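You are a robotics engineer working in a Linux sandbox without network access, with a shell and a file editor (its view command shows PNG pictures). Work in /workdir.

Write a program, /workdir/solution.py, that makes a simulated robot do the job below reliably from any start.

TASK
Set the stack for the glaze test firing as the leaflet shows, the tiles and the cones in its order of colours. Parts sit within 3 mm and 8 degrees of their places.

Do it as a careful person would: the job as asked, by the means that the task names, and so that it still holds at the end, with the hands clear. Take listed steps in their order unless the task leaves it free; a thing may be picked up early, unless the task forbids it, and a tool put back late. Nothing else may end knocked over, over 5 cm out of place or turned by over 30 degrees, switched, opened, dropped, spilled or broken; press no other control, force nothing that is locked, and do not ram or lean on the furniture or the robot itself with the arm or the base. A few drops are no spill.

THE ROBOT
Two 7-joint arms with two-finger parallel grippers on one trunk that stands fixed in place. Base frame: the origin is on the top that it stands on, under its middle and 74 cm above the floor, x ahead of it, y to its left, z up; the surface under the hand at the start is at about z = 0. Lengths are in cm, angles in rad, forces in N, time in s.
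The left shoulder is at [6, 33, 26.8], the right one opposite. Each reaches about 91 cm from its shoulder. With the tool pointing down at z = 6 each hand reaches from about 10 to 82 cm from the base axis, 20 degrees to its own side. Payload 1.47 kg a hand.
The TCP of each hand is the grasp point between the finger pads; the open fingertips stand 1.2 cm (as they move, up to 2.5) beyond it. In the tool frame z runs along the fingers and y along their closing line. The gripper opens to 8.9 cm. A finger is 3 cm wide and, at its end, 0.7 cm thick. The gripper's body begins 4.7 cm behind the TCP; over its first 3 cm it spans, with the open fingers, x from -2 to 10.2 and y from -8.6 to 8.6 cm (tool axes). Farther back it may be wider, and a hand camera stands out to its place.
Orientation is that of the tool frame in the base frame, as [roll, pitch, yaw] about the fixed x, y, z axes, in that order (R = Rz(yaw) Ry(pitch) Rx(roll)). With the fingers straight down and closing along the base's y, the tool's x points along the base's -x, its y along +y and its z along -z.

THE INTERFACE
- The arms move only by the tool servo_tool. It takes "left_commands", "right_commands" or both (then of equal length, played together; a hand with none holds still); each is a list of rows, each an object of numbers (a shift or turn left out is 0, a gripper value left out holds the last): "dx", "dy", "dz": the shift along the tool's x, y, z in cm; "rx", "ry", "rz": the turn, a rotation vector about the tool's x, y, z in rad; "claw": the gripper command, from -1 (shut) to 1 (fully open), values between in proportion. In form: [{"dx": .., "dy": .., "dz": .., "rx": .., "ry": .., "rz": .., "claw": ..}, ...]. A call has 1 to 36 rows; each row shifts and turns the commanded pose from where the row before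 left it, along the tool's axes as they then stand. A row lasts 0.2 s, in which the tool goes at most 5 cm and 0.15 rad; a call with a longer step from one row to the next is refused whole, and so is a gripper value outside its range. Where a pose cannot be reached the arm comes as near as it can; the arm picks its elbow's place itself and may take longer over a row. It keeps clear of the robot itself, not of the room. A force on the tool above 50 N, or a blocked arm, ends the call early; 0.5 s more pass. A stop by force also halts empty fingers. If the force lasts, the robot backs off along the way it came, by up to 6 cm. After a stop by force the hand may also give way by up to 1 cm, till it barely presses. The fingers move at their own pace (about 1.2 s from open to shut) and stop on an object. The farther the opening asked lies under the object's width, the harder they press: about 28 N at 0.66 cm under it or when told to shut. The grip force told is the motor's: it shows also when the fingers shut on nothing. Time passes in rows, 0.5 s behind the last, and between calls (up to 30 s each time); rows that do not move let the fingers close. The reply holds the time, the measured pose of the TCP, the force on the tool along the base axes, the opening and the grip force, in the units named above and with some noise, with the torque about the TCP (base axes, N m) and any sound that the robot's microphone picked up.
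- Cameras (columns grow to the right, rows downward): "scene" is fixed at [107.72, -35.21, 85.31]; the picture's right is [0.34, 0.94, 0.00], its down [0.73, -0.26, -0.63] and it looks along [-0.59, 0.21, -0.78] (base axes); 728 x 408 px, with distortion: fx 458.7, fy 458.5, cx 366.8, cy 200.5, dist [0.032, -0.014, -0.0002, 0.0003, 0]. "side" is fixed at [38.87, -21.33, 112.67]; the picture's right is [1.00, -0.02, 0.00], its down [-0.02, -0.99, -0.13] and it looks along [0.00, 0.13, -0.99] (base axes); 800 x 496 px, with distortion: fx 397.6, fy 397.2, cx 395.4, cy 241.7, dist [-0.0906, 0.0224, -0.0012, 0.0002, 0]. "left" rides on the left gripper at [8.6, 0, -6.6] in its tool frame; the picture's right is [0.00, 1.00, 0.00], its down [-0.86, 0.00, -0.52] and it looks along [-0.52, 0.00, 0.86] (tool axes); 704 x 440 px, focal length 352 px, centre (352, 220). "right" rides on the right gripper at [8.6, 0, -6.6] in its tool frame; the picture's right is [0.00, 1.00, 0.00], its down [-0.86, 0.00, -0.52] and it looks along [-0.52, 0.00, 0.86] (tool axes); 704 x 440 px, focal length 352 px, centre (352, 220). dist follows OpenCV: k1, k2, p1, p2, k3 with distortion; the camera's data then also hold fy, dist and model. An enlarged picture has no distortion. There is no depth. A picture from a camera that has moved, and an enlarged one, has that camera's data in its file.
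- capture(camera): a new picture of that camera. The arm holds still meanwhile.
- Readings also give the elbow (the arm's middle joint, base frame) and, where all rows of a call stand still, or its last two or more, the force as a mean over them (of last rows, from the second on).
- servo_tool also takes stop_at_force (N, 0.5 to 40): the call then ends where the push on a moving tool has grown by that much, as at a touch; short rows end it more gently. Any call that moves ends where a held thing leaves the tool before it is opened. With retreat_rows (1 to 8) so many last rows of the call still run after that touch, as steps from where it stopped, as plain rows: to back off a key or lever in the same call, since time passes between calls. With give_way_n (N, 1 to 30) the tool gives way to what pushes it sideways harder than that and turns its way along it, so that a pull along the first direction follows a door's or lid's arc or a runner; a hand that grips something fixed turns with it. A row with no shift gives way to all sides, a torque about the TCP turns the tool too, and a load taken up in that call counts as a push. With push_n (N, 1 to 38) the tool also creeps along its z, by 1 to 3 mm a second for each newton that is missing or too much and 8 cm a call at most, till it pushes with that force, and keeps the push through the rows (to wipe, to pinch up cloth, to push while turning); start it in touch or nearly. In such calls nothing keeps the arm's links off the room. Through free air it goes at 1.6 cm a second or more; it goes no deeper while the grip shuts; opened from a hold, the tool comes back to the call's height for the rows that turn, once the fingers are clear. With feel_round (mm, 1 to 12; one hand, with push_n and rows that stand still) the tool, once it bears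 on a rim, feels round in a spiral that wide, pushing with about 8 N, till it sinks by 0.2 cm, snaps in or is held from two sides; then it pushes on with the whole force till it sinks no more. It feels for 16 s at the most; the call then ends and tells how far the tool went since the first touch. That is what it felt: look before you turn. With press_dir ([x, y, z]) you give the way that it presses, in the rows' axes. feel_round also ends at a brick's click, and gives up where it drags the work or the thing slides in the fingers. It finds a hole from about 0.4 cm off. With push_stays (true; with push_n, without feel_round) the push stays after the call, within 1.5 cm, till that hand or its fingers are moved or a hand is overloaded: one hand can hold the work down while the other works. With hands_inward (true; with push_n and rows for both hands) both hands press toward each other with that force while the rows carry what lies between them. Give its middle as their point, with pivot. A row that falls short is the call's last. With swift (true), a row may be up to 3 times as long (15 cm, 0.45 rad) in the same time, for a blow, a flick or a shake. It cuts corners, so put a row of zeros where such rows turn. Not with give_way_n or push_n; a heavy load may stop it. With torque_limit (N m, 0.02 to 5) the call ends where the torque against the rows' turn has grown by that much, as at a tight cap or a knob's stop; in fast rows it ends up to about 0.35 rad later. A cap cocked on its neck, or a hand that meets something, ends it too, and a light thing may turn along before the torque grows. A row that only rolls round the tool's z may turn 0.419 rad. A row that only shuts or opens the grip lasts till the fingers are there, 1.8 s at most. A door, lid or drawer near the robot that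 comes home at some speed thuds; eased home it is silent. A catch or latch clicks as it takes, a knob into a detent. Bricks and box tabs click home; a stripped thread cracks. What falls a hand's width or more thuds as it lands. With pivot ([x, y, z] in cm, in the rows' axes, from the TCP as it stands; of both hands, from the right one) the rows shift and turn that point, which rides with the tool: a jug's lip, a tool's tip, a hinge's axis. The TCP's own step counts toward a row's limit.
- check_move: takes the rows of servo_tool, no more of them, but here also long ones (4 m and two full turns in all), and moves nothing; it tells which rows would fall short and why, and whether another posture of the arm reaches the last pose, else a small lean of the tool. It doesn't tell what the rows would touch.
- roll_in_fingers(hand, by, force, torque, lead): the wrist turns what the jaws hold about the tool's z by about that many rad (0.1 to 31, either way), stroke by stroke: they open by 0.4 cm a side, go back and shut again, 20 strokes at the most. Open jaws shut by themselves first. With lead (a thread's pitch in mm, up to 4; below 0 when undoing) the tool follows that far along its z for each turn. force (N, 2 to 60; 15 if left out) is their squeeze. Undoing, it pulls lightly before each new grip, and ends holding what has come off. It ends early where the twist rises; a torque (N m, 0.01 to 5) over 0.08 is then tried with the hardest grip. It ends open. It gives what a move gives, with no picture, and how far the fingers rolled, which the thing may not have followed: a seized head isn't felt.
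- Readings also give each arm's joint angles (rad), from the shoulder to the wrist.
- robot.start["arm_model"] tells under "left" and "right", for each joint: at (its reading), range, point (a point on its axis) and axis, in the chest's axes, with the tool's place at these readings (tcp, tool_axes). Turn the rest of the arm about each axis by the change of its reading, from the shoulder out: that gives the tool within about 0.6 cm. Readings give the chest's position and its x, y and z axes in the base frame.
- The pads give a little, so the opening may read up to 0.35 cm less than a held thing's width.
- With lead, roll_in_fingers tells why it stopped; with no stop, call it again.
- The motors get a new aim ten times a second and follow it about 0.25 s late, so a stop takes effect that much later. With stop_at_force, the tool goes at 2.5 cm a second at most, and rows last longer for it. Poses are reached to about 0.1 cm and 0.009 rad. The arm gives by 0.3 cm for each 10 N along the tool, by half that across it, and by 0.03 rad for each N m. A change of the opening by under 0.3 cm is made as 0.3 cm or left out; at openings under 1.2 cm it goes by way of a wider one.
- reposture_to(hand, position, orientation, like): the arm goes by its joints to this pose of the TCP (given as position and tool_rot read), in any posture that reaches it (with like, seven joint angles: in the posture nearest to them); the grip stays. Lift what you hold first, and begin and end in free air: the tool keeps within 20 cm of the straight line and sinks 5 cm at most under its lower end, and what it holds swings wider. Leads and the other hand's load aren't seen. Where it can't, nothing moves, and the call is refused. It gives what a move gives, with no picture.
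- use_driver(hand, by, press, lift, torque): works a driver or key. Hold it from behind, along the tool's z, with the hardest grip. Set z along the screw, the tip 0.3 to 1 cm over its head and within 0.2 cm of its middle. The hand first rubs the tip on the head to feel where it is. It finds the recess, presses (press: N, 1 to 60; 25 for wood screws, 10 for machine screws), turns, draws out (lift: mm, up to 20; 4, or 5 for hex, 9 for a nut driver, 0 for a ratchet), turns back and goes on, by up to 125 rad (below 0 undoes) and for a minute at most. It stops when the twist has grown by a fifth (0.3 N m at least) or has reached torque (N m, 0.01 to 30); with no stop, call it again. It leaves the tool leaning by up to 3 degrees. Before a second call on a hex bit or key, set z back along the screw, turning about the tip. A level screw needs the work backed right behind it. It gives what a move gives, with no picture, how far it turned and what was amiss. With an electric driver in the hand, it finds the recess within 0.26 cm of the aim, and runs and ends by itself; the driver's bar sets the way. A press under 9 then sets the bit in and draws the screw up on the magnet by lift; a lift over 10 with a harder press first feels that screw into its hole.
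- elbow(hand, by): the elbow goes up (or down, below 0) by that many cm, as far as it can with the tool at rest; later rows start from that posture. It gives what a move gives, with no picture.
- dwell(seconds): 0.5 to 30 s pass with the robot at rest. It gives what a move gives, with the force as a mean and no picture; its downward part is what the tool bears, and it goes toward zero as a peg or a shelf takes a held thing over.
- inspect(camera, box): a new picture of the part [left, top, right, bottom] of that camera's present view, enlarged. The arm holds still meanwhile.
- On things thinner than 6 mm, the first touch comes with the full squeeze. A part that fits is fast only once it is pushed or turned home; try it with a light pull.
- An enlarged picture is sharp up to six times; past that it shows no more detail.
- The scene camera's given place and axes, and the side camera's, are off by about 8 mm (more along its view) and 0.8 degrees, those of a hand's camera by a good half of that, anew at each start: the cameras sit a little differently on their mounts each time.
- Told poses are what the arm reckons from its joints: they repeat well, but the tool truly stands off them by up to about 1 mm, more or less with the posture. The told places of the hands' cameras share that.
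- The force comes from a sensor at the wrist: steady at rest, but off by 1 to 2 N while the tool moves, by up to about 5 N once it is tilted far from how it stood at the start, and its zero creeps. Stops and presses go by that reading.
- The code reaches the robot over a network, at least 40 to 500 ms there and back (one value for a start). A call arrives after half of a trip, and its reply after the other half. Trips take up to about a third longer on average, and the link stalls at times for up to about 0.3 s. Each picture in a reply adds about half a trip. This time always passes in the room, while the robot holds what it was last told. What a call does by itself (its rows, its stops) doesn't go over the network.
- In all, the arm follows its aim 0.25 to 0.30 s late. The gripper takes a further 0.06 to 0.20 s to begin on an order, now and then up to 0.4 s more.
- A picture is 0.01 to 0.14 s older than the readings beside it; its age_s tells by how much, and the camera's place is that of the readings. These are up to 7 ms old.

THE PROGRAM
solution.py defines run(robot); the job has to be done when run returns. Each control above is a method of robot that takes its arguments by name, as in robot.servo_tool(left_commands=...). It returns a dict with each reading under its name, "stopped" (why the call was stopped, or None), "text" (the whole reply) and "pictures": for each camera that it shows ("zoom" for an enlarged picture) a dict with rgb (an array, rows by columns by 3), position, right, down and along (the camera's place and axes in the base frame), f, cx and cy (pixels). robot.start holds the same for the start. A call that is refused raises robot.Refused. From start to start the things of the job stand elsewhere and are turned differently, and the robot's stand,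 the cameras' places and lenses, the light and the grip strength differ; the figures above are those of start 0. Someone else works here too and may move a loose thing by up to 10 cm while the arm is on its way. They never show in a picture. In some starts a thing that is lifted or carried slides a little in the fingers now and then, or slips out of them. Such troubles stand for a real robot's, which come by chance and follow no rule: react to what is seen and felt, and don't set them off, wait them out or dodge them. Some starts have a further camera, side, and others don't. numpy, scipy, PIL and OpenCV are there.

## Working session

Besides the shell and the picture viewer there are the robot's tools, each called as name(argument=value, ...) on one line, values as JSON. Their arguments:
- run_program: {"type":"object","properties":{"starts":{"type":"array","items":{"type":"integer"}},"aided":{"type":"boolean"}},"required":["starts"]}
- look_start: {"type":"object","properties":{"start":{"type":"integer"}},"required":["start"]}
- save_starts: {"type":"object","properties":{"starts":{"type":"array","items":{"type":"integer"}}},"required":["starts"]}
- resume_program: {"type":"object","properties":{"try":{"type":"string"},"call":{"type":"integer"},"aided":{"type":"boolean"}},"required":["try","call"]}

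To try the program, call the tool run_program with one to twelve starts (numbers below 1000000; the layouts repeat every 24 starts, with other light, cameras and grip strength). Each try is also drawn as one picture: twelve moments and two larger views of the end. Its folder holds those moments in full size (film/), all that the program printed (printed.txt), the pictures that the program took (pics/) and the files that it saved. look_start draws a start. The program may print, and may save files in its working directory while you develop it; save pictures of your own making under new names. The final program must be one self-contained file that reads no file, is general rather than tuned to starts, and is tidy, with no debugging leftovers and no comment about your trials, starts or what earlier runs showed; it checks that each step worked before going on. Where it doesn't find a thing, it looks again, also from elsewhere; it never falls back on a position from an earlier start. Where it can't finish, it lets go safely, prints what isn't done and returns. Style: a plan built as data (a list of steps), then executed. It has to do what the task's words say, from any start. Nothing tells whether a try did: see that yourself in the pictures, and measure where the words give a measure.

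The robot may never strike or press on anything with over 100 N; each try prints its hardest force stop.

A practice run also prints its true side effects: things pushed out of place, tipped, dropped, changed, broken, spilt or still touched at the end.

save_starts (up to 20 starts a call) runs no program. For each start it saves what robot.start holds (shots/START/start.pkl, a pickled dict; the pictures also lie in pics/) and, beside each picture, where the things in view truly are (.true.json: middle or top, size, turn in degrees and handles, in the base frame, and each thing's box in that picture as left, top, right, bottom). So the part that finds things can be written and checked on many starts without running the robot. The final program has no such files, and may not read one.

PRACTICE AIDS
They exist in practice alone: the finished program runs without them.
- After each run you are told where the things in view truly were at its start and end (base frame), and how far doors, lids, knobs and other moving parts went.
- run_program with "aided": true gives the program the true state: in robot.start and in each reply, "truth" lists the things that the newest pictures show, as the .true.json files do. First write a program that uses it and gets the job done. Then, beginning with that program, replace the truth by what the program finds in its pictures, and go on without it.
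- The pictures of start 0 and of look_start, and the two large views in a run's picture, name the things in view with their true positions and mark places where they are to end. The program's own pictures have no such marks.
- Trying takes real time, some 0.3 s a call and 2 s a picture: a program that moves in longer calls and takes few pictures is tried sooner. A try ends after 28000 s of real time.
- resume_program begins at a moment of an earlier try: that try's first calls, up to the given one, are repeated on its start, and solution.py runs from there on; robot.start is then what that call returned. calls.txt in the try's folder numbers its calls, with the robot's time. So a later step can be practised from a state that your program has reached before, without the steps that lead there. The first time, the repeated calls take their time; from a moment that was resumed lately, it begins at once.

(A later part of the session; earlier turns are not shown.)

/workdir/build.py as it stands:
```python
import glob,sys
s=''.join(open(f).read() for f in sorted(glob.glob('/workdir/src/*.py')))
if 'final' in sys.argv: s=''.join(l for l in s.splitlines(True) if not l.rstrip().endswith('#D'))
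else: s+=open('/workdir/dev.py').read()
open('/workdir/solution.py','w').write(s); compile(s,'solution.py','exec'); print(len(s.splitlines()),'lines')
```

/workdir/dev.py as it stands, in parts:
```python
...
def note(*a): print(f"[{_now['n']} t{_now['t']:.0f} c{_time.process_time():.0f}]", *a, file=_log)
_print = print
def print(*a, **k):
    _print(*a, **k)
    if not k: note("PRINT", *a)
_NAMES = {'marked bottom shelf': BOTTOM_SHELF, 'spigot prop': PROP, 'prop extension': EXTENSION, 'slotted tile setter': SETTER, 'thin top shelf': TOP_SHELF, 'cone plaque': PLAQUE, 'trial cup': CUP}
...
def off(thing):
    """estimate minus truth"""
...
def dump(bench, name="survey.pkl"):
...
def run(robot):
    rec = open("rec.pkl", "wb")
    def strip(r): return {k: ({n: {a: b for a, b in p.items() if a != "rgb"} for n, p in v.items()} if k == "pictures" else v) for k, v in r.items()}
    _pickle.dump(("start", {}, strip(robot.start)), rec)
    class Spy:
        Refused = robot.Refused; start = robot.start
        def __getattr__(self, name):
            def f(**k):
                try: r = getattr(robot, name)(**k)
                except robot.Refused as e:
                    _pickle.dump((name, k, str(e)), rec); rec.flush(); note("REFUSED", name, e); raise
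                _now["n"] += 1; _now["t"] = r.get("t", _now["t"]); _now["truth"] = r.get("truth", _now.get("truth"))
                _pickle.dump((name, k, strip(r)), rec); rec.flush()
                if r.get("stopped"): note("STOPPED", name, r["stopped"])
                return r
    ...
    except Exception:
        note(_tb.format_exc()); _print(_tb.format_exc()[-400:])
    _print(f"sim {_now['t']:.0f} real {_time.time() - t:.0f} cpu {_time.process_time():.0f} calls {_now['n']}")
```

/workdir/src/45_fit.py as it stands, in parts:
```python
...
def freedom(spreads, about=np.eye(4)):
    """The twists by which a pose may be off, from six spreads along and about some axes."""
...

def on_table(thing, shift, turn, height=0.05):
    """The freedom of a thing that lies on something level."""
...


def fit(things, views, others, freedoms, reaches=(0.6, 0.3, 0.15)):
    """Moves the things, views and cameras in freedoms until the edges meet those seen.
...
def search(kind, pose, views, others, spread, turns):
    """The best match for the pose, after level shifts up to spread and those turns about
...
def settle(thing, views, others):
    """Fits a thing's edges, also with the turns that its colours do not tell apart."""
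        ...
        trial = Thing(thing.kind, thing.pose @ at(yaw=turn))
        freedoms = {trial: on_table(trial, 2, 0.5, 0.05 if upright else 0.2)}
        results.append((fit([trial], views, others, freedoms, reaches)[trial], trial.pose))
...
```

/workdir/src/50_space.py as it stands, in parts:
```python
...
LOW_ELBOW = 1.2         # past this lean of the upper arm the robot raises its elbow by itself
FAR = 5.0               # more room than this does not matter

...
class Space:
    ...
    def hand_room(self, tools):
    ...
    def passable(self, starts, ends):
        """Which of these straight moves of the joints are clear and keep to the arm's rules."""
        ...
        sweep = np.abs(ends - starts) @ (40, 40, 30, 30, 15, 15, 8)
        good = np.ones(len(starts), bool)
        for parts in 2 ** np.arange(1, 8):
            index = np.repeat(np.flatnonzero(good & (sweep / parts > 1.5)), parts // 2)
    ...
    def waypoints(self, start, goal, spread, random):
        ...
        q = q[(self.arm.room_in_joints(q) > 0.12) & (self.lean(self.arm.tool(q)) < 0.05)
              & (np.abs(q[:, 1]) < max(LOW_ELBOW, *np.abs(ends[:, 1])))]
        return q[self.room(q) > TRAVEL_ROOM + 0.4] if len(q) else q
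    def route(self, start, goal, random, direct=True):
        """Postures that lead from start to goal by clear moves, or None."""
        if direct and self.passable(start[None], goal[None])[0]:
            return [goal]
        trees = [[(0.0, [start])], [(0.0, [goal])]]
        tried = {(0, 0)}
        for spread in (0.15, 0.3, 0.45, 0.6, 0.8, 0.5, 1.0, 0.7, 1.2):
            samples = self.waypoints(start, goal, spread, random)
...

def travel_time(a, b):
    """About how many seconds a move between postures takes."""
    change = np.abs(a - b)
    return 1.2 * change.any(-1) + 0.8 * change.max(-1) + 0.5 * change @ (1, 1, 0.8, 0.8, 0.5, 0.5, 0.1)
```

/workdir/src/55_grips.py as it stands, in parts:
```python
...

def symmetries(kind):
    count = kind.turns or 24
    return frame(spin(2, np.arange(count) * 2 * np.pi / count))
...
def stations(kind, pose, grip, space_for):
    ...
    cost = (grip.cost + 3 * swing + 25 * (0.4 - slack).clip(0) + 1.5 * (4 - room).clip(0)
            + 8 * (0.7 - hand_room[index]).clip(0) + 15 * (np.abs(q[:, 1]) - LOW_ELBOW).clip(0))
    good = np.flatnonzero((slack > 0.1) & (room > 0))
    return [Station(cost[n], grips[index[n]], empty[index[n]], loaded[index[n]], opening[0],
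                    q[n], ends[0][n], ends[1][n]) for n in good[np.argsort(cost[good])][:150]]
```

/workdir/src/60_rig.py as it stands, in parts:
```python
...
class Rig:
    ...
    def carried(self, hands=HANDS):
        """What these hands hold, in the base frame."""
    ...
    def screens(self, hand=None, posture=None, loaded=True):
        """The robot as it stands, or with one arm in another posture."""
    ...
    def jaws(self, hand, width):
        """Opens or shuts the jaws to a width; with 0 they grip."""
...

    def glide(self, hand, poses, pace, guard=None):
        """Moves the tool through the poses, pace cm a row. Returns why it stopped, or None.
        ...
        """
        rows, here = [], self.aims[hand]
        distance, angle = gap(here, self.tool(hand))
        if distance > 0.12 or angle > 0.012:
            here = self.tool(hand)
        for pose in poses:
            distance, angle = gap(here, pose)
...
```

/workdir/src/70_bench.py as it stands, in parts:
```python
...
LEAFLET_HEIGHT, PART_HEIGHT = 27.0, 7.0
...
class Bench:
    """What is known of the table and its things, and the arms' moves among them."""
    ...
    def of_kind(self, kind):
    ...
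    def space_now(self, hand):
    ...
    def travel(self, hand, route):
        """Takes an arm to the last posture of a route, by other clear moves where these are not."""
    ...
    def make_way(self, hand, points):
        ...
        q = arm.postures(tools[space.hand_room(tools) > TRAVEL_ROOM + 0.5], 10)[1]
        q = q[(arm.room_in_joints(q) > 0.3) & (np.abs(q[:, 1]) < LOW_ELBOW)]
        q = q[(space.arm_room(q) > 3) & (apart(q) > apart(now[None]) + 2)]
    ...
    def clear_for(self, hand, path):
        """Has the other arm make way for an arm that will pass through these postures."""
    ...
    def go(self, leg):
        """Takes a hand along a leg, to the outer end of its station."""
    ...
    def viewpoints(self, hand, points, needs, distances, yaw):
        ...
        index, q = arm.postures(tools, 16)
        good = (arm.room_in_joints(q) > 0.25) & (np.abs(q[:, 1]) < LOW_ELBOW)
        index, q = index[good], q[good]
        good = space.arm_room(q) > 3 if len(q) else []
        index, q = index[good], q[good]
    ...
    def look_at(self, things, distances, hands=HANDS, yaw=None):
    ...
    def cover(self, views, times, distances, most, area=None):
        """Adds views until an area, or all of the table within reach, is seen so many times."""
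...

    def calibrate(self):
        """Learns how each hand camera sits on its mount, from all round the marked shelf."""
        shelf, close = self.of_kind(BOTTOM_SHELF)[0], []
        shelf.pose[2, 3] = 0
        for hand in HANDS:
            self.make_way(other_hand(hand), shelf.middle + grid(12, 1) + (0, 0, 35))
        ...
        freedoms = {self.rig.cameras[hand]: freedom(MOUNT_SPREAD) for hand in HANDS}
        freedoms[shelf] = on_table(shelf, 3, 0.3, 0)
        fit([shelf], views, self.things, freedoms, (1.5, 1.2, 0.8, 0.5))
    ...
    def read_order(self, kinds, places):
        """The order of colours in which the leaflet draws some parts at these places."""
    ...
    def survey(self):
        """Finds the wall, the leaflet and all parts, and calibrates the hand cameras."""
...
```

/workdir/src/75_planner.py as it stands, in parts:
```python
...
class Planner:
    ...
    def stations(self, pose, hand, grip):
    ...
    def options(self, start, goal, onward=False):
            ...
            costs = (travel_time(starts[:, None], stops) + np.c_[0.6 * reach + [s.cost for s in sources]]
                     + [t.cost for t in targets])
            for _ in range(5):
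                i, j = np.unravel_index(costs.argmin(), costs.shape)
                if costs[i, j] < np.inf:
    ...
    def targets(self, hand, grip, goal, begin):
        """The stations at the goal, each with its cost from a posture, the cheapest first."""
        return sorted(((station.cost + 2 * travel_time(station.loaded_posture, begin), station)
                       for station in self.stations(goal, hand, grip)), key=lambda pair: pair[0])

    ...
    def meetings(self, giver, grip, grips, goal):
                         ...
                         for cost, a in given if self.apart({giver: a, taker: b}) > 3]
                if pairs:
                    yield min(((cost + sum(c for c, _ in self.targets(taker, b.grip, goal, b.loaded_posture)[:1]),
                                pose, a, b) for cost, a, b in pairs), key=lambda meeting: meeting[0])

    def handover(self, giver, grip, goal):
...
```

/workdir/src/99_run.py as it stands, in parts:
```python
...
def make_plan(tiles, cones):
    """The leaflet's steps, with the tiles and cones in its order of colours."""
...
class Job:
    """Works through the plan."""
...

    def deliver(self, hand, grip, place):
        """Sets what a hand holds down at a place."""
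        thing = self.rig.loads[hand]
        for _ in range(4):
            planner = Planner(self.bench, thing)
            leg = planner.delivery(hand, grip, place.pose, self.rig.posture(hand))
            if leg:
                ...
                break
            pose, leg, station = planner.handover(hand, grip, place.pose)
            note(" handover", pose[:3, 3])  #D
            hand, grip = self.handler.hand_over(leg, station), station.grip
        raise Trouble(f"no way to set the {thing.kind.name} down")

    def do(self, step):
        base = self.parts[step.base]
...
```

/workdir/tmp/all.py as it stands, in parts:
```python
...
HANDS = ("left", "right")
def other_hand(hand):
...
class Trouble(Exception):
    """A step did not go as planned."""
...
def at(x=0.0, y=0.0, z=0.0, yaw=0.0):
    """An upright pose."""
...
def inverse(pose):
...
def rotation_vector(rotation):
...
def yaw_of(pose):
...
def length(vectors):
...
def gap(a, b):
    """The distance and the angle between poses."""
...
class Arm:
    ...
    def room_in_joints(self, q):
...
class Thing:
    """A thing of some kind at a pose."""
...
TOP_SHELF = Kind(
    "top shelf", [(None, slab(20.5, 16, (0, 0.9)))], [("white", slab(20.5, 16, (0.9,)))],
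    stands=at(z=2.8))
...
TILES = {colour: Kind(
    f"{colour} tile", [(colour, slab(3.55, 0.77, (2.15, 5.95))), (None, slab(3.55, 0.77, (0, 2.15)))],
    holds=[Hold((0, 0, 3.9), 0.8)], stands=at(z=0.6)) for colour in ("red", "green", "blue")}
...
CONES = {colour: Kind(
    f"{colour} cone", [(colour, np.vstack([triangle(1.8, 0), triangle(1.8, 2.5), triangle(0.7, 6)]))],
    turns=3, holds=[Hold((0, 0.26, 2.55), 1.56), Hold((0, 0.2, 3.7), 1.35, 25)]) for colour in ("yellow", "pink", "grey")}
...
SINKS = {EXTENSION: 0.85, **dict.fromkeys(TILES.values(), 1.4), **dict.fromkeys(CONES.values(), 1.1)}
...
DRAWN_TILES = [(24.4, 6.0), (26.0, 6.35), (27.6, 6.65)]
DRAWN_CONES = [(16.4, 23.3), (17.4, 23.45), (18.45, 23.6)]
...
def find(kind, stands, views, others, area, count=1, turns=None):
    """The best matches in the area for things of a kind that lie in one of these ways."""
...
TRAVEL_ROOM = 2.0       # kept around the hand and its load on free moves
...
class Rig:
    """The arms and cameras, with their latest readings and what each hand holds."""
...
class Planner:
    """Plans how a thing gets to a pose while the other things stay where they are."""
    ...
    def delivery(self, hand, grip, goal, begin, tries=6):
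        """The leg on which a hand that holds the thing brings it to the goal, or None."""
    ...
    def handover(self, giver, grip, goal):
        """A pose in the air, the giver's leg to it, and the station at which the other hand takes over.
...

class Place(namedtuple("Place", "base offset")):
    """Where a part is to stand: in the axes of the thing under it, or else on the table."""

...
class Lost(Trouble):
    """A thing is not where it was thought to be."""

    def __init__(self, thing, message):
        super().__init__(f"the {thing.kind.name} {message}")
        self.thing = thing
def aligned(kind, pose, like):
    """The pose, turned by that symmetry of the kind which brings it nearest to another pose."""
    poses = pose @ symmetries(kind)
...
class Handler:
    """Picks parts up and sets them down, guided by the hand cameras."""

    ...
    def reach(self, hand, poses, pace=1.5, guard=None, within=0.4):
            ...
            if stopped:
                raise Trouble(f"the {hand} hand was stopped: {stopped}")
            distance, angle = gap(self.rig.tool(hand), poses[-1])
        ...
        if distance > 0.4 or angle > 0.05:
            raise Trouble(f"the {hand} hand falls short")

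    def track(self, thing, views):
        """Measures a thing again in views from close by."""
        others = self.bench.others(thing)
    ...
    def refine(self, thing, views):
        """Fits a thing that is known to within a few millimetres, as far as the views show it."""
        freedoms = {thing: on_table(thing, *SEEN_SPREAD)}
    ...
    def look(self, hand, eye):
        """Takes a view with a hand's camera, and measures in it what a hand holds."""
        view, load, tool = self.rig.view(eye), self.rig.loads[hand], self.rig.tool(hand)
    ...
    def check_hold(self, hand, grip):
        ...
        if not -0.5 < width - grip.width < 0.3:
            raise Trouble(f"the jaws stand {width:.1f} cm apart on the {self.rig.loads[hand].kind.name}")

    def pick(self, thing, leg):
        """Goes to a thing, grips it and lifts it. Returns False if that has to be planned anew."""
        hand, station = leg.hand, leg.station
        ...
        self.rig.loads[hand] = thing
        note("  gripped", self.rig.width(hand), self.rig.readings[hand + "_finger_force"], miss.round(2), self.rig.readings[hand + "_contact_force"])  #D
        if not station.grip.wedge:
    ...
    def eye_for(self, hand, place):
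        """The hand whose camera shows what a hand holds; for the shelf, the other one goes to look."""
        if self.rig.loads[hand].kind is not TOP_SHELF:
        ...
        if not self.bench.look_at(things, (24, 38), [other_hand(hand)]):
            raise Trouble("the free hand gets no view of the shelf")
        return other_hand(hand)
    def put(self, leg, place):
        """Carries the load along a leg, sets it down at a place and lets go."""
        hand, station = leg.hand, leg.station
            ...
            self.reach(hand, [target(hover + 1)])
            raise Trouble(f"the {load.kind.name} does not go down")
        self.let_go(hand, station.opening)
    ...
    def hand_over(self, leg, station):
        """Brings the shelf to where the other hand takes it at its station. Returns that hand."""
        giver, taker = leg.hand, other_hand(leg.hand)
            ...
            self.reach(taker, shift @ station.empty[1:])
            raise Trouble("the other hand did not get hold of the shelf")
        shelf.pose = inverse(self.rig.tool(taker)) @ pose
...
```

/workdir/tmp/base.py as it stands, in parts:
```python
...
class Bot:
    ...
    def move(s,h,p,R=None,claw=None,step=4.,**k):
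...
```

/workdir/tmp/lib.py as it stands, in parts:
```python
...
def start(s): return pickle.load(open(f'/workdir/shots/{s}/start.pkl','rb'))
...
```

```bash
cd /workdir
python - <<'EOF'
def sub(path, old, new, count=1):
    s=open(path).read()
    assert s.count(old)>=1, (path, old)
    open(path,'w').write(s.replace(old,new,count))
sub('src/45_fit.py','def on_table(thing, shift, turn, height=0.05):','def on_table(thing, shift, turn, height=0.0):')
sub('src/45_fit.py','on_table(trial, 2, 0.5, 0.05 if upright else 0.2)','on_table(trial, 2, 0.5, 0 if upright else 0.2)')
sub('src/70_bench.py','''        shelf.pose[2, 3] = 0
''','')
sub('src/70_bench.py','on_table(shelf, 3, 0.3, 0)','on_table(shelf, 3, 0.3)')
# wrist rules
sub('src/50_space.py','''FAR = 5.0 ''','''BENT_WRIST = 0.3        # the robot finds no way to a wrist that is straighter than this
FAR = 5.0 ''')
sub('src/50_space.py','''        good = np.ones(len(starts), bool)
''','''        good = (starts[:, 5] * ends[:, 5] > 0) | (self.load is None)
''')
sub('src/50_space.py','''              & (np.abs(q[:, 1]) < max(LOW_ELBOW, *np.abs(ends[:, 1])))]''','''              & (np.abs(q[:, 1]) < max(LOW_ELBOW, *np.abs(ends[:, 1]))) & (np.abs(q[:, 5]) > BENT_WRIST)]''')
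sub('src/50_space.py','''        if direct and self.passable(start[None], goal[None])[0]:
            return [goal]
''','''        if direct and self.passable(start[None], goal[None])[0]:
            return [goal]
        if self.load and start[5] * goal[5] < 0:
            return None
''')
sub('src/50_space.py','''    """About how many seconds a move between postures takes."""
    change = np.abs(a - b)
    return 1.2 * change.any(-1) + 0.8 * change.max(-1) + 0.5 * change @ (1, 1, 0.8, 0.8, 0.5, 0.5, 0.1)''',
'''    """About how many seconds a move between postures takes; the wrist is slow to bend over."""
    change = np.abs(a - b)
    return (1.2 * change.any(-1) + 0.8 * change.max(-1) + 0.5 * change @ (1, 1, 0.8, 0.8, 0.5, 0.5, 0.1)
            + 5 * (a[..., 5] * b[..., 5] < 0))''')
sub('src/55_grips.py','''            + 8 * (0.7 - hand_room[index]).clip(0) + 15 * (np.abs(q[:, 1]) - LOW_ELBOW).clip(0))
    good = np.flatnonzero((slack > 0.1) & (room > 0))''','''            + 8 * (0.7 - hand_room[index]).clip(0) + 15 * (np.abs(q[:, 1]) - LOW_ELBOW).clip(0))
    bend = np.abs([end[:, 5] for end in ends]).min(0)
    cost += 20 * (BENT_WRIST + 0.1 - bend).clip(0) + 4 * (q[:, 5] < 0) * (kind is not TOP_SHELF)
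    good = np.flatnonzero((slack > 0.1) & (room > 0))''')
sub('src/75_planner.py','''                     + [t.cost for t in targets])
''','''                     + [t.cost for t in targets])
            costs[np.outer(starts[:, 5], stops[:, 5]) < 0] = np.inf
''')
sub('src/75_planner.py','''                       for station in self.stations(goal, hand, grip)), key=lambda pair: pair[0])''','''                       for station in self.stations(goal, hand, grip) if station.loaded_posture[5] * begin[5] > 0),
                      key=lambda pair: pair[0])''')
sub('src/75_planner.py','''                if pairs:
                    yield min(((cost + sum(c for c, _ in self.targets(taker, b.grip, goal, b.loaded_posture)[:1]),
                                pose, a, b) for cost, a, b in pairs), key=lambda meeting: meeting[0])
''','''                if pairs:
                    yield min(((cost + (self.targets(taker, b.grip, goal, b.loaded_posture) or [[50]])[0][0],
                                pose, a, b) for cost, a, b in pairs), key=lambda meeting: meeting[0])
''')
sub('src/70_bench.py','''q = q[(arm.room_in_joints(q) > 0.3) & (np.abs(q[:, 1]) < LOW_ELBOW)]''','''q = q[easy(arm, q)]''')
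sub('src/70_bench.py','''good = (arm.room_in_joints(q) > 0.25) & (np.abs(q[:, 1]) < LOW_ELBOW)
        index, q = index[good], q[good]
''','''index, q = index[easy(arm, q)], q[easy(arm, q)]
''')
sub('src/50_space.py','''def travel_time(a, b):''','''def easy(arm, q):
    """Which postures the robot readily takes and leaves."""
    return (arm.room_in_joints(q) > 0.25) & (np.abs(q[:, 1]) < LOW_ELBOW) & (q[:, 5] > BENT_WRIST)


def travel_time(a, b):''')
EOF
cat > src/80_handler.py <<'EOF'
# ------------------------------------------------------------- picking up and setting down

TOUCH = 4.0             # N; a guarded move ends at this force
HOVER = 0.5             # the last look is taken this far above where a part first touches
SLID_SPREAD = (0.8, 0.1, 0.8, 0.01, 0.2, 0.02)
# Where a part that sits on a rim is tried next: along the camera's view, and across it.
HOPS = [(0, 0), (0.2, 0), (-0.2, 0), (0.1, 0.2), (-0.1, -0.2), (0.4, 0), (-0.4, 0), (-0.1, 0.2), (0.1, -0.2)]


class Place(namedtuple("Place", "base offset")):
    """Where a part is to stand: in the axes of the thing under it, or else on the table."""

    @property
    def pose(self):
        return self.base.pose @ self.offset if self.base else self.offset


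class Lost(Trouble):
    """A thing is not where it was thought to be."""

    def __init__(self, thing, message):
        super().__init__(f"the {thing.kind.name} {message}")
        self.thing = thing


def aligned(kind, pose, like):
    """The pose, turned by that symmetry of the kind which brings it nearest to another pose."""
    poses = pose @ symmetries(kind, 360)
    return poses[gap(poses, like)[1].argmin()]


class Handler:
    """Picks parts up and sets them down, guided by the hand cameras."""

    def __init__(self, bench):
        self.bench, self.rig = bench, bench.rig

    def reach(self, hand, poses, pace=1.5, guard=None):
        """Moves the tool through the poses, and checks that it gets there."""
        for _ in range(3):
            stopped = self.rig.glide(hand, poses, pace, guard)
            if stopped:
                raise Trouble(f"the {hand} hand was stopped: {stopped}")
            if self.rig.on_aim(hand):
                return
            poses = poses[-1:]
        distance, angle = gap(self.rig.tool(hand), poses[-1])
        if distance > 0.4 or angle > 0.05:
            raise Trouble(f"the {hand} hand falls short")

    def track(self, thing, views):
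        """Measures a thing again in views from close by."""
        others = self.bench.others(thing)
        turns = [-0.15, 0, 0.15] if thing.kind.turns in (1, 2) else [0]
        score, found = search(thing.kind, thing.pose, views, others, 1.5, turns)
        support = settle(found, views, others)
        note("  track", thing.kind.name, round(score, 2), round(support.share, 2), support.count, (found.pose - thing.pose)[:2, 3].round(2), off(found))  #D
        if score < 0.2 or support.share < 0.35:
            raise Lost(thing, "is not where it was")
        thing.pose = aligned(thing.kind, found.pose, thing.pose)

    def refine(self, thing, views):
        """Fits a thing that is known to within a few millimetres, as far as the views show it."""
        before = thing.pose  #D
        support = fit([thing], views, self.bench.things, {thing: on_table(thing, 0.2, 0.05)}, (0.4, 0.2, 0.15))[thing]
        note("  refine", thing.kind.name, round(support.share, 2), support.count, (thing.pose - before)[:2, 3].round(2), off(thing))  #D
        return support

    def look(self, hand, eye):
        """Takes a view with a hand's camera, and measures in it what a hand holds."""
        view, load, tool = self.rig.view(eye), self.rig.loads[hand], self.rig.tool(hand)
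        view.screens = self.rig.screens(loaded=False)
        firm, slid = (Thing(load.kind, tool @ load.pose) for _ in range(2))
        shares = [fit([seen], [view], self.bench.things, {seen: spread}, reaches)[seen].share
                  for seen, spread, reaches in (
                      (firm, on_table(firm, 0.2, 0.03), (0.3, 0.15, 0.15)),
                      (slid, freedom(SLID_SPREAD, inverse(load.pose)), (1.2, 0.8, 0.5, 0.3, 0.15, 0.15)))]
        for share, seen in zip(shares, (firm, slid)):  #D
            d = inverse(tool) @ seen.pose @ inverse(load.pose)  #D
            note("  in hand", round(share, 2), d[:3, 3].round(2), rotation_vector(d[:3, :3]).round(3), off(seen))  #D
        moved = gap(firm.pose, tool @ load.pose)[0] > 0.2 or shares[1] > shares[0] + 0.1
        load.pose = inverse(tool) @ (slid if moved or eye != hand else firm).pose
        view.screens = self.rig.screens()
        return view

    def check_hold(self, hand, grip):
        width = self.rig.width(hand)
        if not -0.5 < width - grip.width < 0.3:
            raise Trouble(f"the jaws stand {width:.1f} cm apart on the {self.rig.loads[hand].kind.name}")

    def pick(self, thing, leg):
        """Goes to a thing, grips it and lifts it. Returns False if that has to be planned anew."""
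        hand, station = leg.hand, leg.station
        planned, views = thing.pose, []
        self.rig.jaws(hand, station.opening)
        self.bench.go(leg)
        for poses, pace, guard in ((station.empty[-2:0:-1], 1.5, None), (station.empty[:1], 0.3, TOUCH + 2)):
            views.append(self.rig.view(hand))
            self.track(thing, views[-1:])
            self.refine(thing, views)
            shift = thing.pose @ inverse(planned)
            distance, angle = gap(thing.pose, planned)
            room = self.bench.space_now(hand).hand_room(shift @ station.empty).min()
            if distance > 1.5 or angle > 0.2 or room < 0:
                note("  replan", distance, angle, room)  #D
                self.reach(hand, [station.empty[-1]])
                return False
            self.reach(hand, shift @ poses, pace, guard)
        miss = (inverse(self.rig.tool(hand)) @ shift @ station.empty[0])[:3, 3]
        self.rig.jaws(hand, 0)
        self.bench.things.remove(thing)
        thing.pose = at(miss[0], 0, miss[2]) @ inverse(station.grip.tool)
        self.rig.loads[hand] = thing
        note("  gripped", self.rig.width(hand), self.rig.readings[hand + "_finger_force"], miss.round(2), self.rig.readings[hand + "_contact_force"])  #D
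        if not station.grip.wedge:
            self.check_hold(hand, station.grip)
        self.reach(hand, shift @ station.loaded[1:], 0.8)
        self.check_hold(hand, station.grip)
        return True

    def eye_for(self, hand, place):
        """The hand whose camera shows what a hand holds; for the shelf, the other one goes to look."""
        if self.rig.loads[hand].kind is not TOP_SHELF:
            return hand
        things = self.rig.carried([hand]) + ([place.base] if place else [])
        if not self.bench.look_at(things, (24, 38), [other_hand(hand)]):
            raise Trouble("the free hand gets no view of the shelf")
        return other_hand(hand)

    def put(self, leg, place):
        """Carries the load along a leg, sets it down at a place and lets go."""
        hand, station = leg.hand, leg.station
        load, views = self.rig.loads[hand], []
        planned, sink = station.loaded[0] @ inverse(station.grip.tool), SINKS.get(load.kind, 0) * bool(place.base)

        def target(height):
            return at(z=height) @ aligned(load.kind, place.pose, planned) @ inverse(load.pose)

        self.bench.go(leg)
        self.check_hold(hand, station.grip)
        eye = self.eye_for(hand, place)
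        for n in range(4):
            views.append(self.look(hand, eye))
            if place.base:
                self.refine(place.base, views)
            way = [] if n else list(target(0) @ inverse(station.loaded[0]) @ station.loaded[-2:0:-1])
            miss = (target(0) @ load.pose - self.rig.tool(hand) @ load.pose)[:2, 3]
            note("  hover", n, miss.round(2))  #D
            if n and length(miss) < 0.15:
                break
            self.reach(hand, way + [target(sink + HOVER)])
        if eye != hand:
            self.bench.clear_for(hand, [station.posture, station.empty_posture])
        across = at(yaw=np.arctan2(-target(0)[0, 1], target(0)[1, 1]))
        for hop in HOPS if sink else HOPS[:1]:
            aside = at(*across[:2, :2] @ hop)
            stopped = self.rig.glide(hand, [aside @ target(sink + 0.4), aside @ target(-0.35)], 0.1, TOUCH)
            high = (self.rig.tool(hand) @ load.pose - place.pose)[2, 3]
            note("  down", hop, round(high, 2), bool(stopped), self.rig.readings[hand + "_contact_force"])  #D
            self.check_hold(hand, station.grip)
            if high < 0.6:
                break
            self.reach(hand, [aside @ target(max(sink, high) + 0.4)], 0.3)
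        else:
            raise Trouble(f"the {load.kind.name} does not go down")
        self.let_go(hand, station.opening)
        load.pose = at(*load.pose[:2, 3], place.pose[2, 3], yaw_of(load.pose))
        self.reach(hand, self.rig.tool(hand) @ inverse(station.empty[0]) @ station.empty[1:], 1.0)

    def let_go(self, hand, opening):
        load = self.rig.loads[hand]
        load.pose = self.rig.tool(hand) @ load.pose
        self.rig.loads[hand] = None
        self.bench.things.append(load)
        self.rig.jaws(hand, opening)

    def hand_over(self, leg, station):
        """Brings the shelf to where the other hand takes it at its station. Returns that hand."""
        giver, taker = leg.hand, other_hand(leg.hand)
        shelf = self.rig.loads[giver]
        self.bench.go(leg)
        self.reach(giver, leg.station.loaded[-2::-1])
        self.look(giver, self.eye_for(giver, None))
        planned = station.loaded[0] @ inverse(station.grip.tool)
        pose = aligned(TOP_SHELF, self.rig.tool(giver) @ shelf.pose, planned)
        shift = pose @ inverse(planned)
        self.rig.jaws(taker, station.opening + 1)
        self.bench.travel(taker, [station.empty_posture])
        self.reach(taker, shift @ station.empty[-2:0:-1])
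        self.reach(taker, [shift @ station.empty[0]], 0.4, TOUCH + 2)
        self.rig.jaws(taker, 0)
        note("  both", self.rig.width(taker), self.rig.readings[taker + "_contact_force"])  #D
        if abs(self.rig.width(taker) - station.grip.width) > 0.4:
            self.rig.jaws(taker, station.opening + 1)
            self.reach(taker, shift @ station.empty[1:])
            raise Trouble("the other hand did not get hold of the shelf")
        shelf.pose = inverse(self.rig.tool(taker)) @ pose
        self.rig.loads[giver], self.rig.loads[taker] = None, shelf
        self.rig.jaws(giver, station.opening + 1)
        self.reach(giver, self.rig.tool(giver) @ inverse(leg.station.empty[0]) @ leg.station.empty[1:])
        return taker


EOF
python - <<'EOF'
def sub(path, old, new, count=1):
    s=open(path).read()
    assert s.count(old)>=1, (path, old)
    open(path,'w').write(s.replace(old,new,count))
sub('/workdir/src/55_grips.py','''def symmetries(kind):
    count = kind.turns or 24''','''def symmetries(kind, round_count=24):
    count = kind.turns or round_count''')
sub('/workdir/src/60_rig.py','''        rows, here = [], self.aims[hand]
        distance, angle = gap(here, self.tool(hand))
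        if distance > 0.12 or angle > 0.012:
            here = self.tool(hand)
''','''        rows, here = [], self.aims[hand] if self.on_aim(hand) else self.tool(hand)
''')
sub('/workdir/src/60_rig.py','''    def glide(self''','''    def on_aim(self, hand):
        distance, angle = gap(self.aims[hand], self.tool(hand))
        return distance < 0.15 and angle < 0.014

    def glide(self''')
sub('/workdir/dev.py','''if r.get("stopped"): note("STOPPED", name, r["stopped"])''','''if r.get("stopped") and "as much as was asked" not in r["stopped"]: note("STOPPED", name, r["stopped"])''')
EOF
cd /workdir; python build.py; . tmp/par.sh; par tmp/t28.py | cut -c1-150
```

```text
2126 lines
0 r w41 c12 5s put c1 n4 6
1 l w41 c15 6s put c8 n2 6
2 r w41 c8 6s HO [22.  1. 25.] c2+5 n1 17s put c15 n1 17
3 r w41 c6 5s HO [ 62. -21.  30.] c1+5 n1 11s put c6 n3 11
4 r w41 c12 4s put c6 n2 5
5 r w41 c9 3s put c8 n1 3
6 l w41 c15 4s put c8 n2 5
7 r w41 c7 10s HO [65. -0. 36.] c1+4 n2 22s put c7 n5 22
8 r w48 c22 2s put c7 n4 3
9 l w41 c27 2s put c11 n2 3
10 r w41 c16 5s put c5 n4 5
11 r w41 c10 3s put c9 n2 4
12 r w41 c11 4s put c12 n1 4
13 r w41 c12 1s HO [ 39. -18.  20.] c6+9 n1 8s put c13 n2 9
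14 l w41 c13 4s HO [ 59. -22.  24.] c1+5 n2 10s put c5 n2 10
15 r w41 c8 4s HO [65. 22. 30.] c1+3 n2 9s put c6 n2 9
16 l w48 c21 2s put c11 n2 3
17 r w41 c6 5s HO [ 23. -16.  35.] c2+5 n1 9s put c6 n1 9
18 r w48 c16 2s HO [64.  5. 21.] c8+7 n1 10s put c10 n1 10
19 r w41 c11 3s HO [ 46. -23.  31.] c1+5 n4 11s put c10 n4 12
20 l w41 c12 5s put c4 n2 5
21 r w48 c12 3s HO [ 35. -18.  32.] c4+1 n3 10s HO [ 60. -29.  32.] c1+2 n1 19s put c4 n2 19
23 r w41 c13 3s HO [42. -8. 23.] c6+7 n1 10s HO [50.  9. 28.] c4+4 n1 15s put c10 n3 15
```

```bash
cd /workdir && python - <<'EOF'
def sub(path, old, new, count=1):
    s=open(path).read()
    assert s.count(old)>=1, (path, old)
    open(path,'w').write(s.replace(old,new,count))
sub('src/70_bench.py','''    def calibrate(self):''','''    def relocate(self, thing):
        """Looks for a thing that is not where it was, first round that place and then farther."""
        self.things, self.floor, views = self.others(thing), PART_HEIGHT, []
        try:
            for reach in (13, 30, np.inf):
                self.cover(views, 2, (28, 42), 4, self.table.area(2, thing.middle, reach))
                area = self.table.area(0.5, thing.middle, reach)
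                for found in find(thing.kind, [thing.kind.stands], views, self.things, area) if views else ():
                    note("relocated", thing.kind.name, (found.pose - thing.pose)[:3, 3].round(1), off(found))  #D
                    thing.pose = found.pose
                    self.things.append(thing)
                    return
        finally:
            self.floor = 0.0
        raise Trouble(f"the {thing.kind.name} is not found again")

    def calibrate(self):''')
sub('src/80_handler.py','''    def track(self''','''    def withdraw(self, hand):
        """Takes a hand that is among the things back to where it has room."""
        space, tool = self.bench.space_now(hand), self.rig.tool(hand)
        if space.hand_room(tool[None])[0] < TRAVEL_ROOM - 0.5:
            ways = np.array([[at(z=up * n) @ tool @ at(z=-back * n) for n in range(1, 7)]
                             for up, back in ((1.3, 0), (0, 1.3), (0.9, 0.9))])
            self.rig.glide(hand, max(ways, key=lambda way: space.hand_room(way).sum()), 1.0)

    def track(self''')
s=open('src/99_run.py').read()
a=s.index('    def do(self'); 
s=s[:a]+'''    def move(self, thing, place):
        """One transfer of a thing toward its place. Returns whether it is there."""
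        if thing not in self.rig.loads.values():
            goal = place.pose
            transfer = Planner(self.bench, thing).transfer(goal)
            if not transfer:
                raise Trouble(f"no way to reach the {thing.kind.name}")
            note("STEP", thing.kind.name, transfer.leg.hand, round(transfer.leg.station.cost), "direct" if transfer.goal is goal else transfer.goal[:3, 3])  #D
            self.grip = transfer.leg.station.grip._replace(askew=0)
            self.place = place if transfer.goal is goal else Place(None, transfer.goal)
            if not self.handler.pick(thing, transfer.leg):
                return False
        hand = self.deliver(next(hand for hand in HANDS if self.rig.loads[hand] is thing))
        view = self.rig.view(hand) if thing.kind is not TOP_SHELF else self.bench.look_at([thing, place.base], (24, 36))
        self.handler.refine(thing, [view])
        if self.place is place:
            self.handler.refine(place.base, [view])
            thing.pose = aligned(thing.kind, thing.pose, place.pose)
            note("DONE", thing.kind.name, (inverse(place.pose) @ thing.pose)[:3, 3].round(2), np.degrees(gap(place.pose, thing.pose)[1]).round(1))  #D
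        return self.place is place

    def recover(self, trouble):
        """Gets the hands clear after a trouble, and finds again what has gone astray."""
        lost = [trouble.thing] if isinstance(trouble, Lost) else []
        for hand in HANDS:
            load = self.rig.loads[hand]
            if load and self.rig.width(hand) < 0.3:
                load.pose, self.rig.loads[hand] = self.rig.tool(hand) @ load.pose, None
                lost.append(load)
            self.handler.withdraw(hand)
        for thing in lost:
            self.bench.relocate(thing)

    def do(self, step):
        place = Place(self.parts[step.base], step.offset)
        loose = [thing for thing in self.bench.of_kind(step.kind) if thing not in self.parts.values()]
        thing = self.parts[step.name] = min(loose, key=lambda thing: length(thing.middle - place.base.middle))
        for _ in range(7):
            try:
                if self.move(thing, place):
                    return
            except Trouble as trouble:
                print(f"{step.name}: {trouble}.")
                self.recover(trouble)
        raise Trouble(f"the {step.name} is not set")


def run(robot):
    bench = Bench(Rig(robot))
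    bench.survey()
    plan = make_plan(bench.read_order(TILES, DRAWN_TILES), bench.read_order(CONES, DRAWN_CONES))
    dump(bench)  #D
    job = Job(bench)
    for step in plan:
        job.do(step)
        dump(bench, f"after_{step.name}.pkl")  #D
'''
s=s.replace('''    def deliver(self, hand, grip, place):
        """Sets what a hand holds down at a place."""
        thing = self.rig.loads[hand]
''','''    def deliver(self, hand):
        """Sets what a hand holds down at its place. Returns the hand that did."""
        thing, place = self.rig.loads[hand], self.place
''').replace("planner.delivery(hand, grip,","planner.delivery(hand, self.grip,").replace("planner.handover(hand, grip,","planner.handover(hand, self.grip,").replace("hand, grip = self.handler","hand, self.grip = self.handler")
open('src/99_run.py','w').write(s)
sub('dev.py','''def print(*a, **k):
    _print(*a, **k)
    if not k: note("PRINT", *a)''','''def print(*a, **k):
    if k: _print(*a, **k)
    else: note("PRINT", *a)''')
sub('dev.py','''_print(_tb.format_exc()[-400:])''','''_print(_tb.format_exc().splitlines()[-1])''')
EOF
python build.py
```

```text
2174 lines
```

run_program(starts=[0,1,2,3,4,5], aided=true)

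```text
start 0: the program ran to its end; ended at 203 s after 92 calls; force stops 0; side effects: ks setter is still touched; picture: runs/015_start0/film.png
truly, at the start (base frame, cm): marked bottom shelf middle [35.4, -5.6, 0.8], turned 92.0 degrees; spigot prop middle [5.8, -7.4, 3.0], turned -79.0 degrees; prop extension middle [49.5, 15.2, 1.4], turned 164.0 degrees; spigot prop middle [31.4, -24.9, 3.0], turned -48.0 degrees; prop extension middle [9.3, -14.5, 1.4], turned 173.0 degrees; spigot prop middle [3.7, 7.9, 3.0], turned 34.0 degrees; prop extension middle [19.6, 29.1, 1.4], turned 22.0 degrees; slotted tile setter middle [15.6, 8.1, 1.0], turned 13.0 degrees; blue trial tile middle [18.6, 15.3, 3.6], turned -1.0 degrees; green trial tile middle [24.4, 15.3, 3.6], turned -1.0 degrees; red trial tile middle [12.8, 15.4, 3.6], turned -1.0 degrees; thin top shelf middle [68.7, 9.4, 3.3], turned 0.0 degrees; cone plaque middle [59.2, -11.4, 0.8], turned 86.0 degrees; yellow witness cone middle [84.6, 0.4, 3.0], turned -110.0 degrees; pink witness cone middle [87.5, -5.1, 3.0], turned -107.0 degrees; grey witness cone middle [68.7, -17.6, 3.0], turned 33.0 degrees
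truly, at the end (base frame, cm): marked bottom shelf middle [35.4, -5.6, 0.8], turned 92.0 degrees; spigot prop middle [5.8, -7.4, 3.0], turned -79.0 degrees; prop extension middle [49.5, 15.2, 1.4], turned 164.0 degrees; spigot prop middle [31.4, -24.9, 3.0], turned -48.0 degrees; prop extension middle [9.3, -14.5, 1.4], turned 173.0 degrees; spigot prop middle [3.7, 7.9, 3.0], turned 34.0 degrees; prop extension middle [19.6, 29.1, 1.4], turned 22.0 degrees; slotted tile setter middle [35.5, -5.9, 5.7], turned 91.0 degrees; blue trial tile middle [18.6, 15.3, 3.6], turned -1.0 degrees; green trial tile middle [24.4, 15.3, 3.6], turned -1.0 degrees; red trial tile middle [12.8, 15.4, 3.6], turned -1.0 degrees; thin top shelf middle [68.7, 9.4, 3.3], turned 0.0 degrees; cone plaque middle [59.2, -11.4, 0.8], turned 86.0 degrees; yellow witness cone middle [84.6, 0.4, 3.0], turned -110.0 degrees; pink witness cone middle [87.5, -5.1, 3.0], turned -107.0 degrees; grey witness cone middle [68.7, -17.6, 3.0], turned 33.0 degrees
<run_path>.Trouble: the setter is not set
sim 203 real 402 cpu 26 calls 92

start 1: the program ran to its end; ended at 298 s after 154 calls; force stops 0; side effects: ks tile red is still touched; picture: runs/015_start1/film.png
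truly, at the start (base frame, cm): marked bottom shelf middle [33.0, 1.2, 0.8], turned -97.0 degrees; spigot prop middle [15.3, 20.2, 3.0], turned -176.0 degrees; prop extension middle [8.2, 41.0, 1.4], turned 42.0 degrees; spigot prop middle [54.9, 33.6, 3.0], turned -92.0 degrees; prop extension middle [18.8, 3.7, 1.4], turned 166.0 degrees; spigot prop middle [29.1, 17.9, 3.0], turned 103.0 degrees; prop extension middle [22.7, 19.4, 1.4], turned 139.0 degrees; slotted tile setter middle [35.6, 41.4, 1.0], turned 18.0 degrees; blue trial tile middle [44.4, 24.2, 3.6], turned -88.0 degrees; green trial tile middle [44.6, 18.4, 3.6], turned -88.0 degrees; red trial tile middle [44.2, 30.0, 3.6], turned -88.0 degrees; thin top shelf middle [39.2, -28.0, 3.3], turned -91.0 degrees; cone plaque middle [14.2, -17.1, 0.8], turned -138.0 degrees; yellow witness cone middle [37.6, -45.2, 3.0], turned 66.0 degrees; pink witness cone middle [22.6, -23.7, 3.0], turned -78.0 degrees; grey witness cone middle [17.3, -34.5, 3.0], turned 94.0 degrees
truly, at the end (base frame, cm): marked bottom shelf middle [33.0, 1.2, 0.8], turned -97.0 degrees; spigot prop middle [15.3, 20.2, 3.0], turned -176.0 degrees; prop extension middle [8.2, 41.0, 1.4], turned 42.0 degrees; spigot prop middle [54.9, 33.6, 3.0], turned -92.0 degrees; prop extension middle [18.8, 3.7, 1.4], turned 166.0 degrees; spigot prop middle [29.1, 17.9, 3.0], turned 103.0 degrees; prop extension middle [22.7, 19.4, 1.4], turned 139.0 degrees; slotted tile setter middle [32.6, 1.0, 2.6], turned -98.0 degrees; blue trial tile middle [33.4, 5.9, 5.2], turned 81.0 degrees; green trial tile middle [32.7, 1.1, 5.2], turned 82.0 degrees; red trial tile middle [32.0, -3.8, 10.2], turned -15.0 degrees; thin top shelf middle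 [39.2, -28.0, 3.3], turned -91.0 degrees; cone plaque middle [14.2, -17.1, 0.8], turned -138.0 degrees; yellow witness cone middle [37.6, -45.2, 3.0], turned 66.0 degrees; pink witness cone middle [22.6, -23.7, 3.0], turned -78.0 degrees; grey witness cone middle [17.3, -34.5, 3.0], turned 94.0 degrees
<run_path>.Trouble: the red tile is not set
sim 298 real 524 cpu 34 calls 154

start 2: the program ran to its end; ended at 731 s after 330 calls; force stops 0; side effects: ks top is still touched; picture: runs/015_start2/film.png
truly, at the start (base frame, cm): marked bottom shelf middle [26.9, 2.2, 0.8], turned -6.0 degrees; spigot prop middle [13.6, 22.5, 3.0], turned -160.0 degrees; prop extension middle [43.6, -4.2, 1.4], turned 50.0 degrees; spigot prop middle [53.4, 39.5, 3.0], turned -112.0 degrees; prop extension middle [13.7, 42.6, 1.4], turned -83.0 degrees; spigot prop middle [35.2, 36.0, 3.0], turned 149.0 degrees; prop extension middle [9.1, 12.8, 1.4], turned 74.0 degrees; slotted tile setter middle [35.1, 23.0, 1.0], turned -87.0 degrees; blue trial tile middle [43.5, 21.3, 3.6], turned -88.0 degrees; green trial tile middle [43.7, 15.5, 3.6], turned -88.0 degrees; red trial tile middle [43.3, 27.1, 3.6], turned -88.0 degrees; thin top shelf middle [37.0, -27.3, 3.3], turned -94.0 degrees; cone plaque middle [20.8, -15.0, 0.8], turned -47.0 degrees; yellow witness cone middle [6.6, -21.8, 3.0], turned -157.0 degrees; pink witness cone middle [29.9, -44.4, 3.0], turned -29.0 degrees; grey witness cone middle [17.0, -35.6, 3.0], turned 90.0 degrees
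truly, at the end (base frame, cm): marked bottom shelf middle [26.9, 2.2, 0.8], turned -6.0 degrees; spigot prop middle [27.0, 6.1, 4.8], turned -170.0 degrees; prop extension middle [17.9, -3.2, 8.0], turned 43.0 degrees; spigot prop middle [34.5, -4.9, 4.6], turned -118.0 degrees; prop extension middle [34.5, -4.9, 8.0], turned -88.0 degrees; spigot prop middle [17.9, -3.2, 4.6], turned 143.0 degrees; prop extension middle [26.5, 3.9, 7.4], turned 70.0 degrees; slotted tile setter middle [27.1, 1.9, 2.6], turned 174.0 degrees; blue trial tile middle [22.2, 2.4, 5.2], turned 174.0 degrees; green trial tile middle [27.0, 1.7, 5.2], turned 174.0 degrees; red trial tile middle [32.0, 1.3, 5.2], turned 174.0 degrees; thin top shelf middle [30.2, -2.8, 13.1], turned -144.0 degrees; cone plaque middle [20.8, -15.0, 0.8], turned -47.0 degrees; yellow witness cone middle [6.6, -21.8, 3.0], turned -157.0 degrees; pink witness cone middle [29.9, -44.4, 3.0], turned -29.0 degrees; grey witness cone middle [17.0, -35.6, 3.0], turned 90.0 degrees
<run_path>.Trouble: the top shelf is not set
sim 731 real 1240 cpu 68 calls 330

start 3: the program ran to its end; ended at 331 s after 170 calls; force stops 0; side effects: ks tile red is still touched; picture: runs/015_start3/film.png
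truly, at the start (base frame, cm): marked bottom shelf middle [25.1, -1.3, 0.8], turned 164.0 degrees; spigot prop middle [52.4, 26.0, 3.0], turned -30.0 degrees; prop extension middle [44.3, -3.0, 1.4], turned 97.0 degrees; spigot prop middle [6.1, 7.8, 3.0], turned 16.0 degrees; prop extension middle [30.2, 40.2, 1.4], turned 104.0 degrees; spigot prop middle [39.6, 41.7, 3.0], turned 35.0 degrees; prop extension middle [43.1, 7.0, 1.4], turned 174.0 degrees; slotted tile setter middle [36.0, 24.6, 1.0], turned -94.0 degrees; blue trial tile middle [42.9, 21.3, 3.6], turned -92.0 degrees; green trial tile middle [42.7, 15.5, 3.6], turned -92.0 degrees; red trial tile middle [43.1, 27.1, 3.6], turned -92.0 degrees; thin top shelf middle [39.8, -28.1, 3.3], turned -87.0 degrees; cone plaque middle [16.2, -23.1, 0.8], turned -5.0 degrees; yellow witness cone middle [22.2, -28.1, 3.0], turned 99.0 degrees; pink witness cone middle [16.1, -48.6, 3.0], turned -92.0 degrees; grey witness cone middle [24.1, -16.4, 3.0], turned -31.0 degrees
truly, at the end (base frame, cm): marked bottom shelf middle [25.1, -1.3, 0.8], turned 164.0 degrees; spigot prop middle [52.4, 26.0, 3.0], turned -30.0 degrees; prop extension middle [44.3, -3.0, 1.4], turned 97.0 degrees; spigot prop middle [6.1, 7.8, 3.0], turned 16.0 degrees; prop extension middle [30.2, 40.2, 1.4], turned 104.0 degrees; spigot prop middle [39.6, 41.7, 3.0], turned 35.0 degrees; prop extension middle [43.1, 7.0, 1.4], turned 174.0 degrees; slotted tile setter middle [25.2, -1.1, 2.6], turned -16.0 degrees; blue trial tile middle [30.0, -2.5, 5.2], turned -17.0 degrees; green trial tile middle [25.2, -1.1, 5.2], turned -16.0 degrees; red trial tile middle [21.3, 0.5, 19.8], turned -68.0 degrees; thin top shelf middle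 [39.8, -28.1, 3.3], turned -87.0 degrees; cone plaque middle [16.2, -23.1, 0.8], turned -5.0 degrees; yellow witness cone middle [22.2, -28.1, 3.0], turned 99.0 degrees; pink witness cone middle [16.1, -48.6, 3.0], turned -92.0 degrees; grey witness cone middle [24.1, -16.4, 3.0], turned -31.0 degrees
<run_path>.Trouble: the red tile is not set
sim 331 real 541 cpu 33 calls 170

start 4: the program ran to its end; ended at 374 s after 198 calls; force stops 0; side effects: ks prop1 is still touched; picture: runs/015_start4/film.png
truly, at the start (base frame, cm): marked bottom shelf middle [29.7, -18.4, 0.8], turned -92.0 degrees; spigot prop middle [15.1, -14.0, 3.0], turned 110.0 degrees; prop extension middle [43.0, -29.4, 1.4], turned 49.0 degrees; spigot prop middle [9.6, -6.5, 3.0], turned -91.0 degrees; prop extension middle [43.7, 23.1, 1.4], turned -54.0 degrees; spigot prop middle [58.7, 9.3, 3.0], turned 83.0 degrees; prop extension middle [36.9, 21.1, 1.4], turned 165.0 degrees; slotted tile setter middle [31.2, 5.6, 1.0], turned -129.0 degrees; blue trial tile middle [44.7, 9.4, 3.6], turned -96.0 degrees; green trial tile middle [44.2, 3.6, 3.6], turned -96.0 degrees; red trial tile middle [45.3, 15.2, 3.6], turned -96.0 degrees; thin top shelf middle [37.4, -46.2, 3.3], turned -102.0 degrees; cone plaque middle [20.3, -38.4, 0.8], turned -53.0 degrees; yellow witness cone middle [35.9, -62.5, 3.0], turned -22.0 degrees; pink witness cone middle [10.3, -18.8, 3.0], turned 50.0 degrees; grey witness cone middle [10.7, -58.2, 3.0], turned 150.0 degrees
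truly, at the end (base frame, cm): marked bottom shelf middle [29.7, -18.4, 0.8], turned -92.0 degrees; spigot prop middle [35.9, -18.6, 4.6], turned 16.0 degrees; prop extension middle [43.0, -29.4, 1.4], turned 49.0 degrees; spigot prop middle [23.9, -9.9, 12.0], turned -130.0 degrees; prop extension middle [43.7, 23.1, 1.4], turned -54.0 degrees; spigot prop middle [58.7, 9.3, 3.0], turned 83.0 degrees; prop extension middle [36.9, 21.1, 1.4], turned 165.0 degrees; slotted tile setter middle [29.6, -18.3, 2.6], turned 88.0 degrees; blue trial tile middle [29.8, -13.4, 5.2], turned 88.0 degrees; green trial tile middle [29.5, -18.3, 5.2], turned 88.0 degrees; red trial tile middle [29.4, -23.2, 5.2], turned 88.0 degrees; thin top shelf middle [37.4, -46.2, 3.3], turned -102.0 degrees; cone plaque middle [20.3, -38.4, 0.8], turned -53.0 degrees; yellow witness cone middle [35.9, -62.5, 3.0], turned -22.0 degrees; pink witness cone middle [10.3, -18.8, 3.0], turned 50.0 degrees; grey witness cone middle [10.7, -58.2, 3.0], turned 150.0 degrees
<run_path>.Trouble: the prop 2 is not set
sim 374 real 649 cpu 37 calls 198

start 5: the program ran to its end; ended at 652 s after 306 calls; force stops 0; side effects: ks top is still touched; picture: runs/015_start5/film.png
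truly, at the start (base frame, cm): marked bottom shelf middle [31.1, 0.7, 0.8], turned -89.0 degrees; spigot prop middle [11.8, 23.0, 3.0], turned 37.0 degrees; prop extension middle [5.8, -7.7, 1.4], turned -150.0 degrees; spigot prop middle [36.1, 42.8, 3.0], turned -74.0 degrees; prop extension middle [25.6, 30.5, 1.4], turned -38.0 degrees; spigot prop middle [20.9, 40.8, 3.0], turned -154.0 degrees; prop extension middle [61.6, 26.1, 1.4], turned 149.0 degrees; slotted tile setter middle [30.5, 18.7, 1.0], turned 167.0 degrees; blue trial tile middle [43.4, 26.1, 3.6], turned -95.0 degrees; green trial tile middle [42.9, 20.3, 3.6], turned -95.0 degrees; red trial tile middle [44.0, 31.9, 3.6], turned -95.0 degrees; thin top shelf middle [39.1, -29.0, 3.3], turned -88.0 degrees; cone plaque middle [22.2, -20.4, 0.8], turned 101.0 degrees; yellow witness cone middle [15.4, -13.8, 3.0], turned 115.0 degrees; pink witness cone middle [43.6, -15.8, 3.0], turned 150.0 degrees; grey witness cone middle [20.9, -48.6, 3.0], turned 52.0 degrees
truly, at the end (base frame, cm): marked bottom shelf middle [31.1, 0.7, 0.8], turned -89.0 degrees; spigot prop middle [36.3, 6.1, 3.1], turned 27.0 degrees; prop extension middle [24.8, 8.9, 8.0], turned 121.0 degrees; spigot prop middle [25.0, -7.9, 4.6], turned -164.0 degrees; prop extension middle [32.9, 14.3, 1.4], turned 107.0 degrees; spigot prop middle [24.7, 8.8, 4.6], turned 127.0 degrees; prop extension middle [25.0, -7.9, 8.0], turned 59.0 degrees; slotted tile setter middle [30.8, 0.6, 2.6], turned -90.0 degrees; blue trial tile middle [30.8, 5.5, 5.2], turned 90.0 degrees; green trial tile middle [30.8, 0.5, 5.2], turned 90.0 degrees; red trial tile middle [30.8, -4.3, 5.2], turned 90.0 degrees; thin top shelf middle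 [42.7, 1.5, 20.2], turned 171.0 degrees; cone plaque middle [22.2, -20.4, 0.8], turned 101.0 degrees; yellow witness cone middle [15.4, -13.8, 3.0], turned 115.0 degrees; pink witness cone middle [43.6, -15.8, 3.0], turned 150.0 degrees; grey witness cone middle [20.9, -48.6, 3.0], turned 52.0 degrees
<run_path>.Trouble: the top shelf is not set
sim 652 real 1235 cpu 156 calls 306
```

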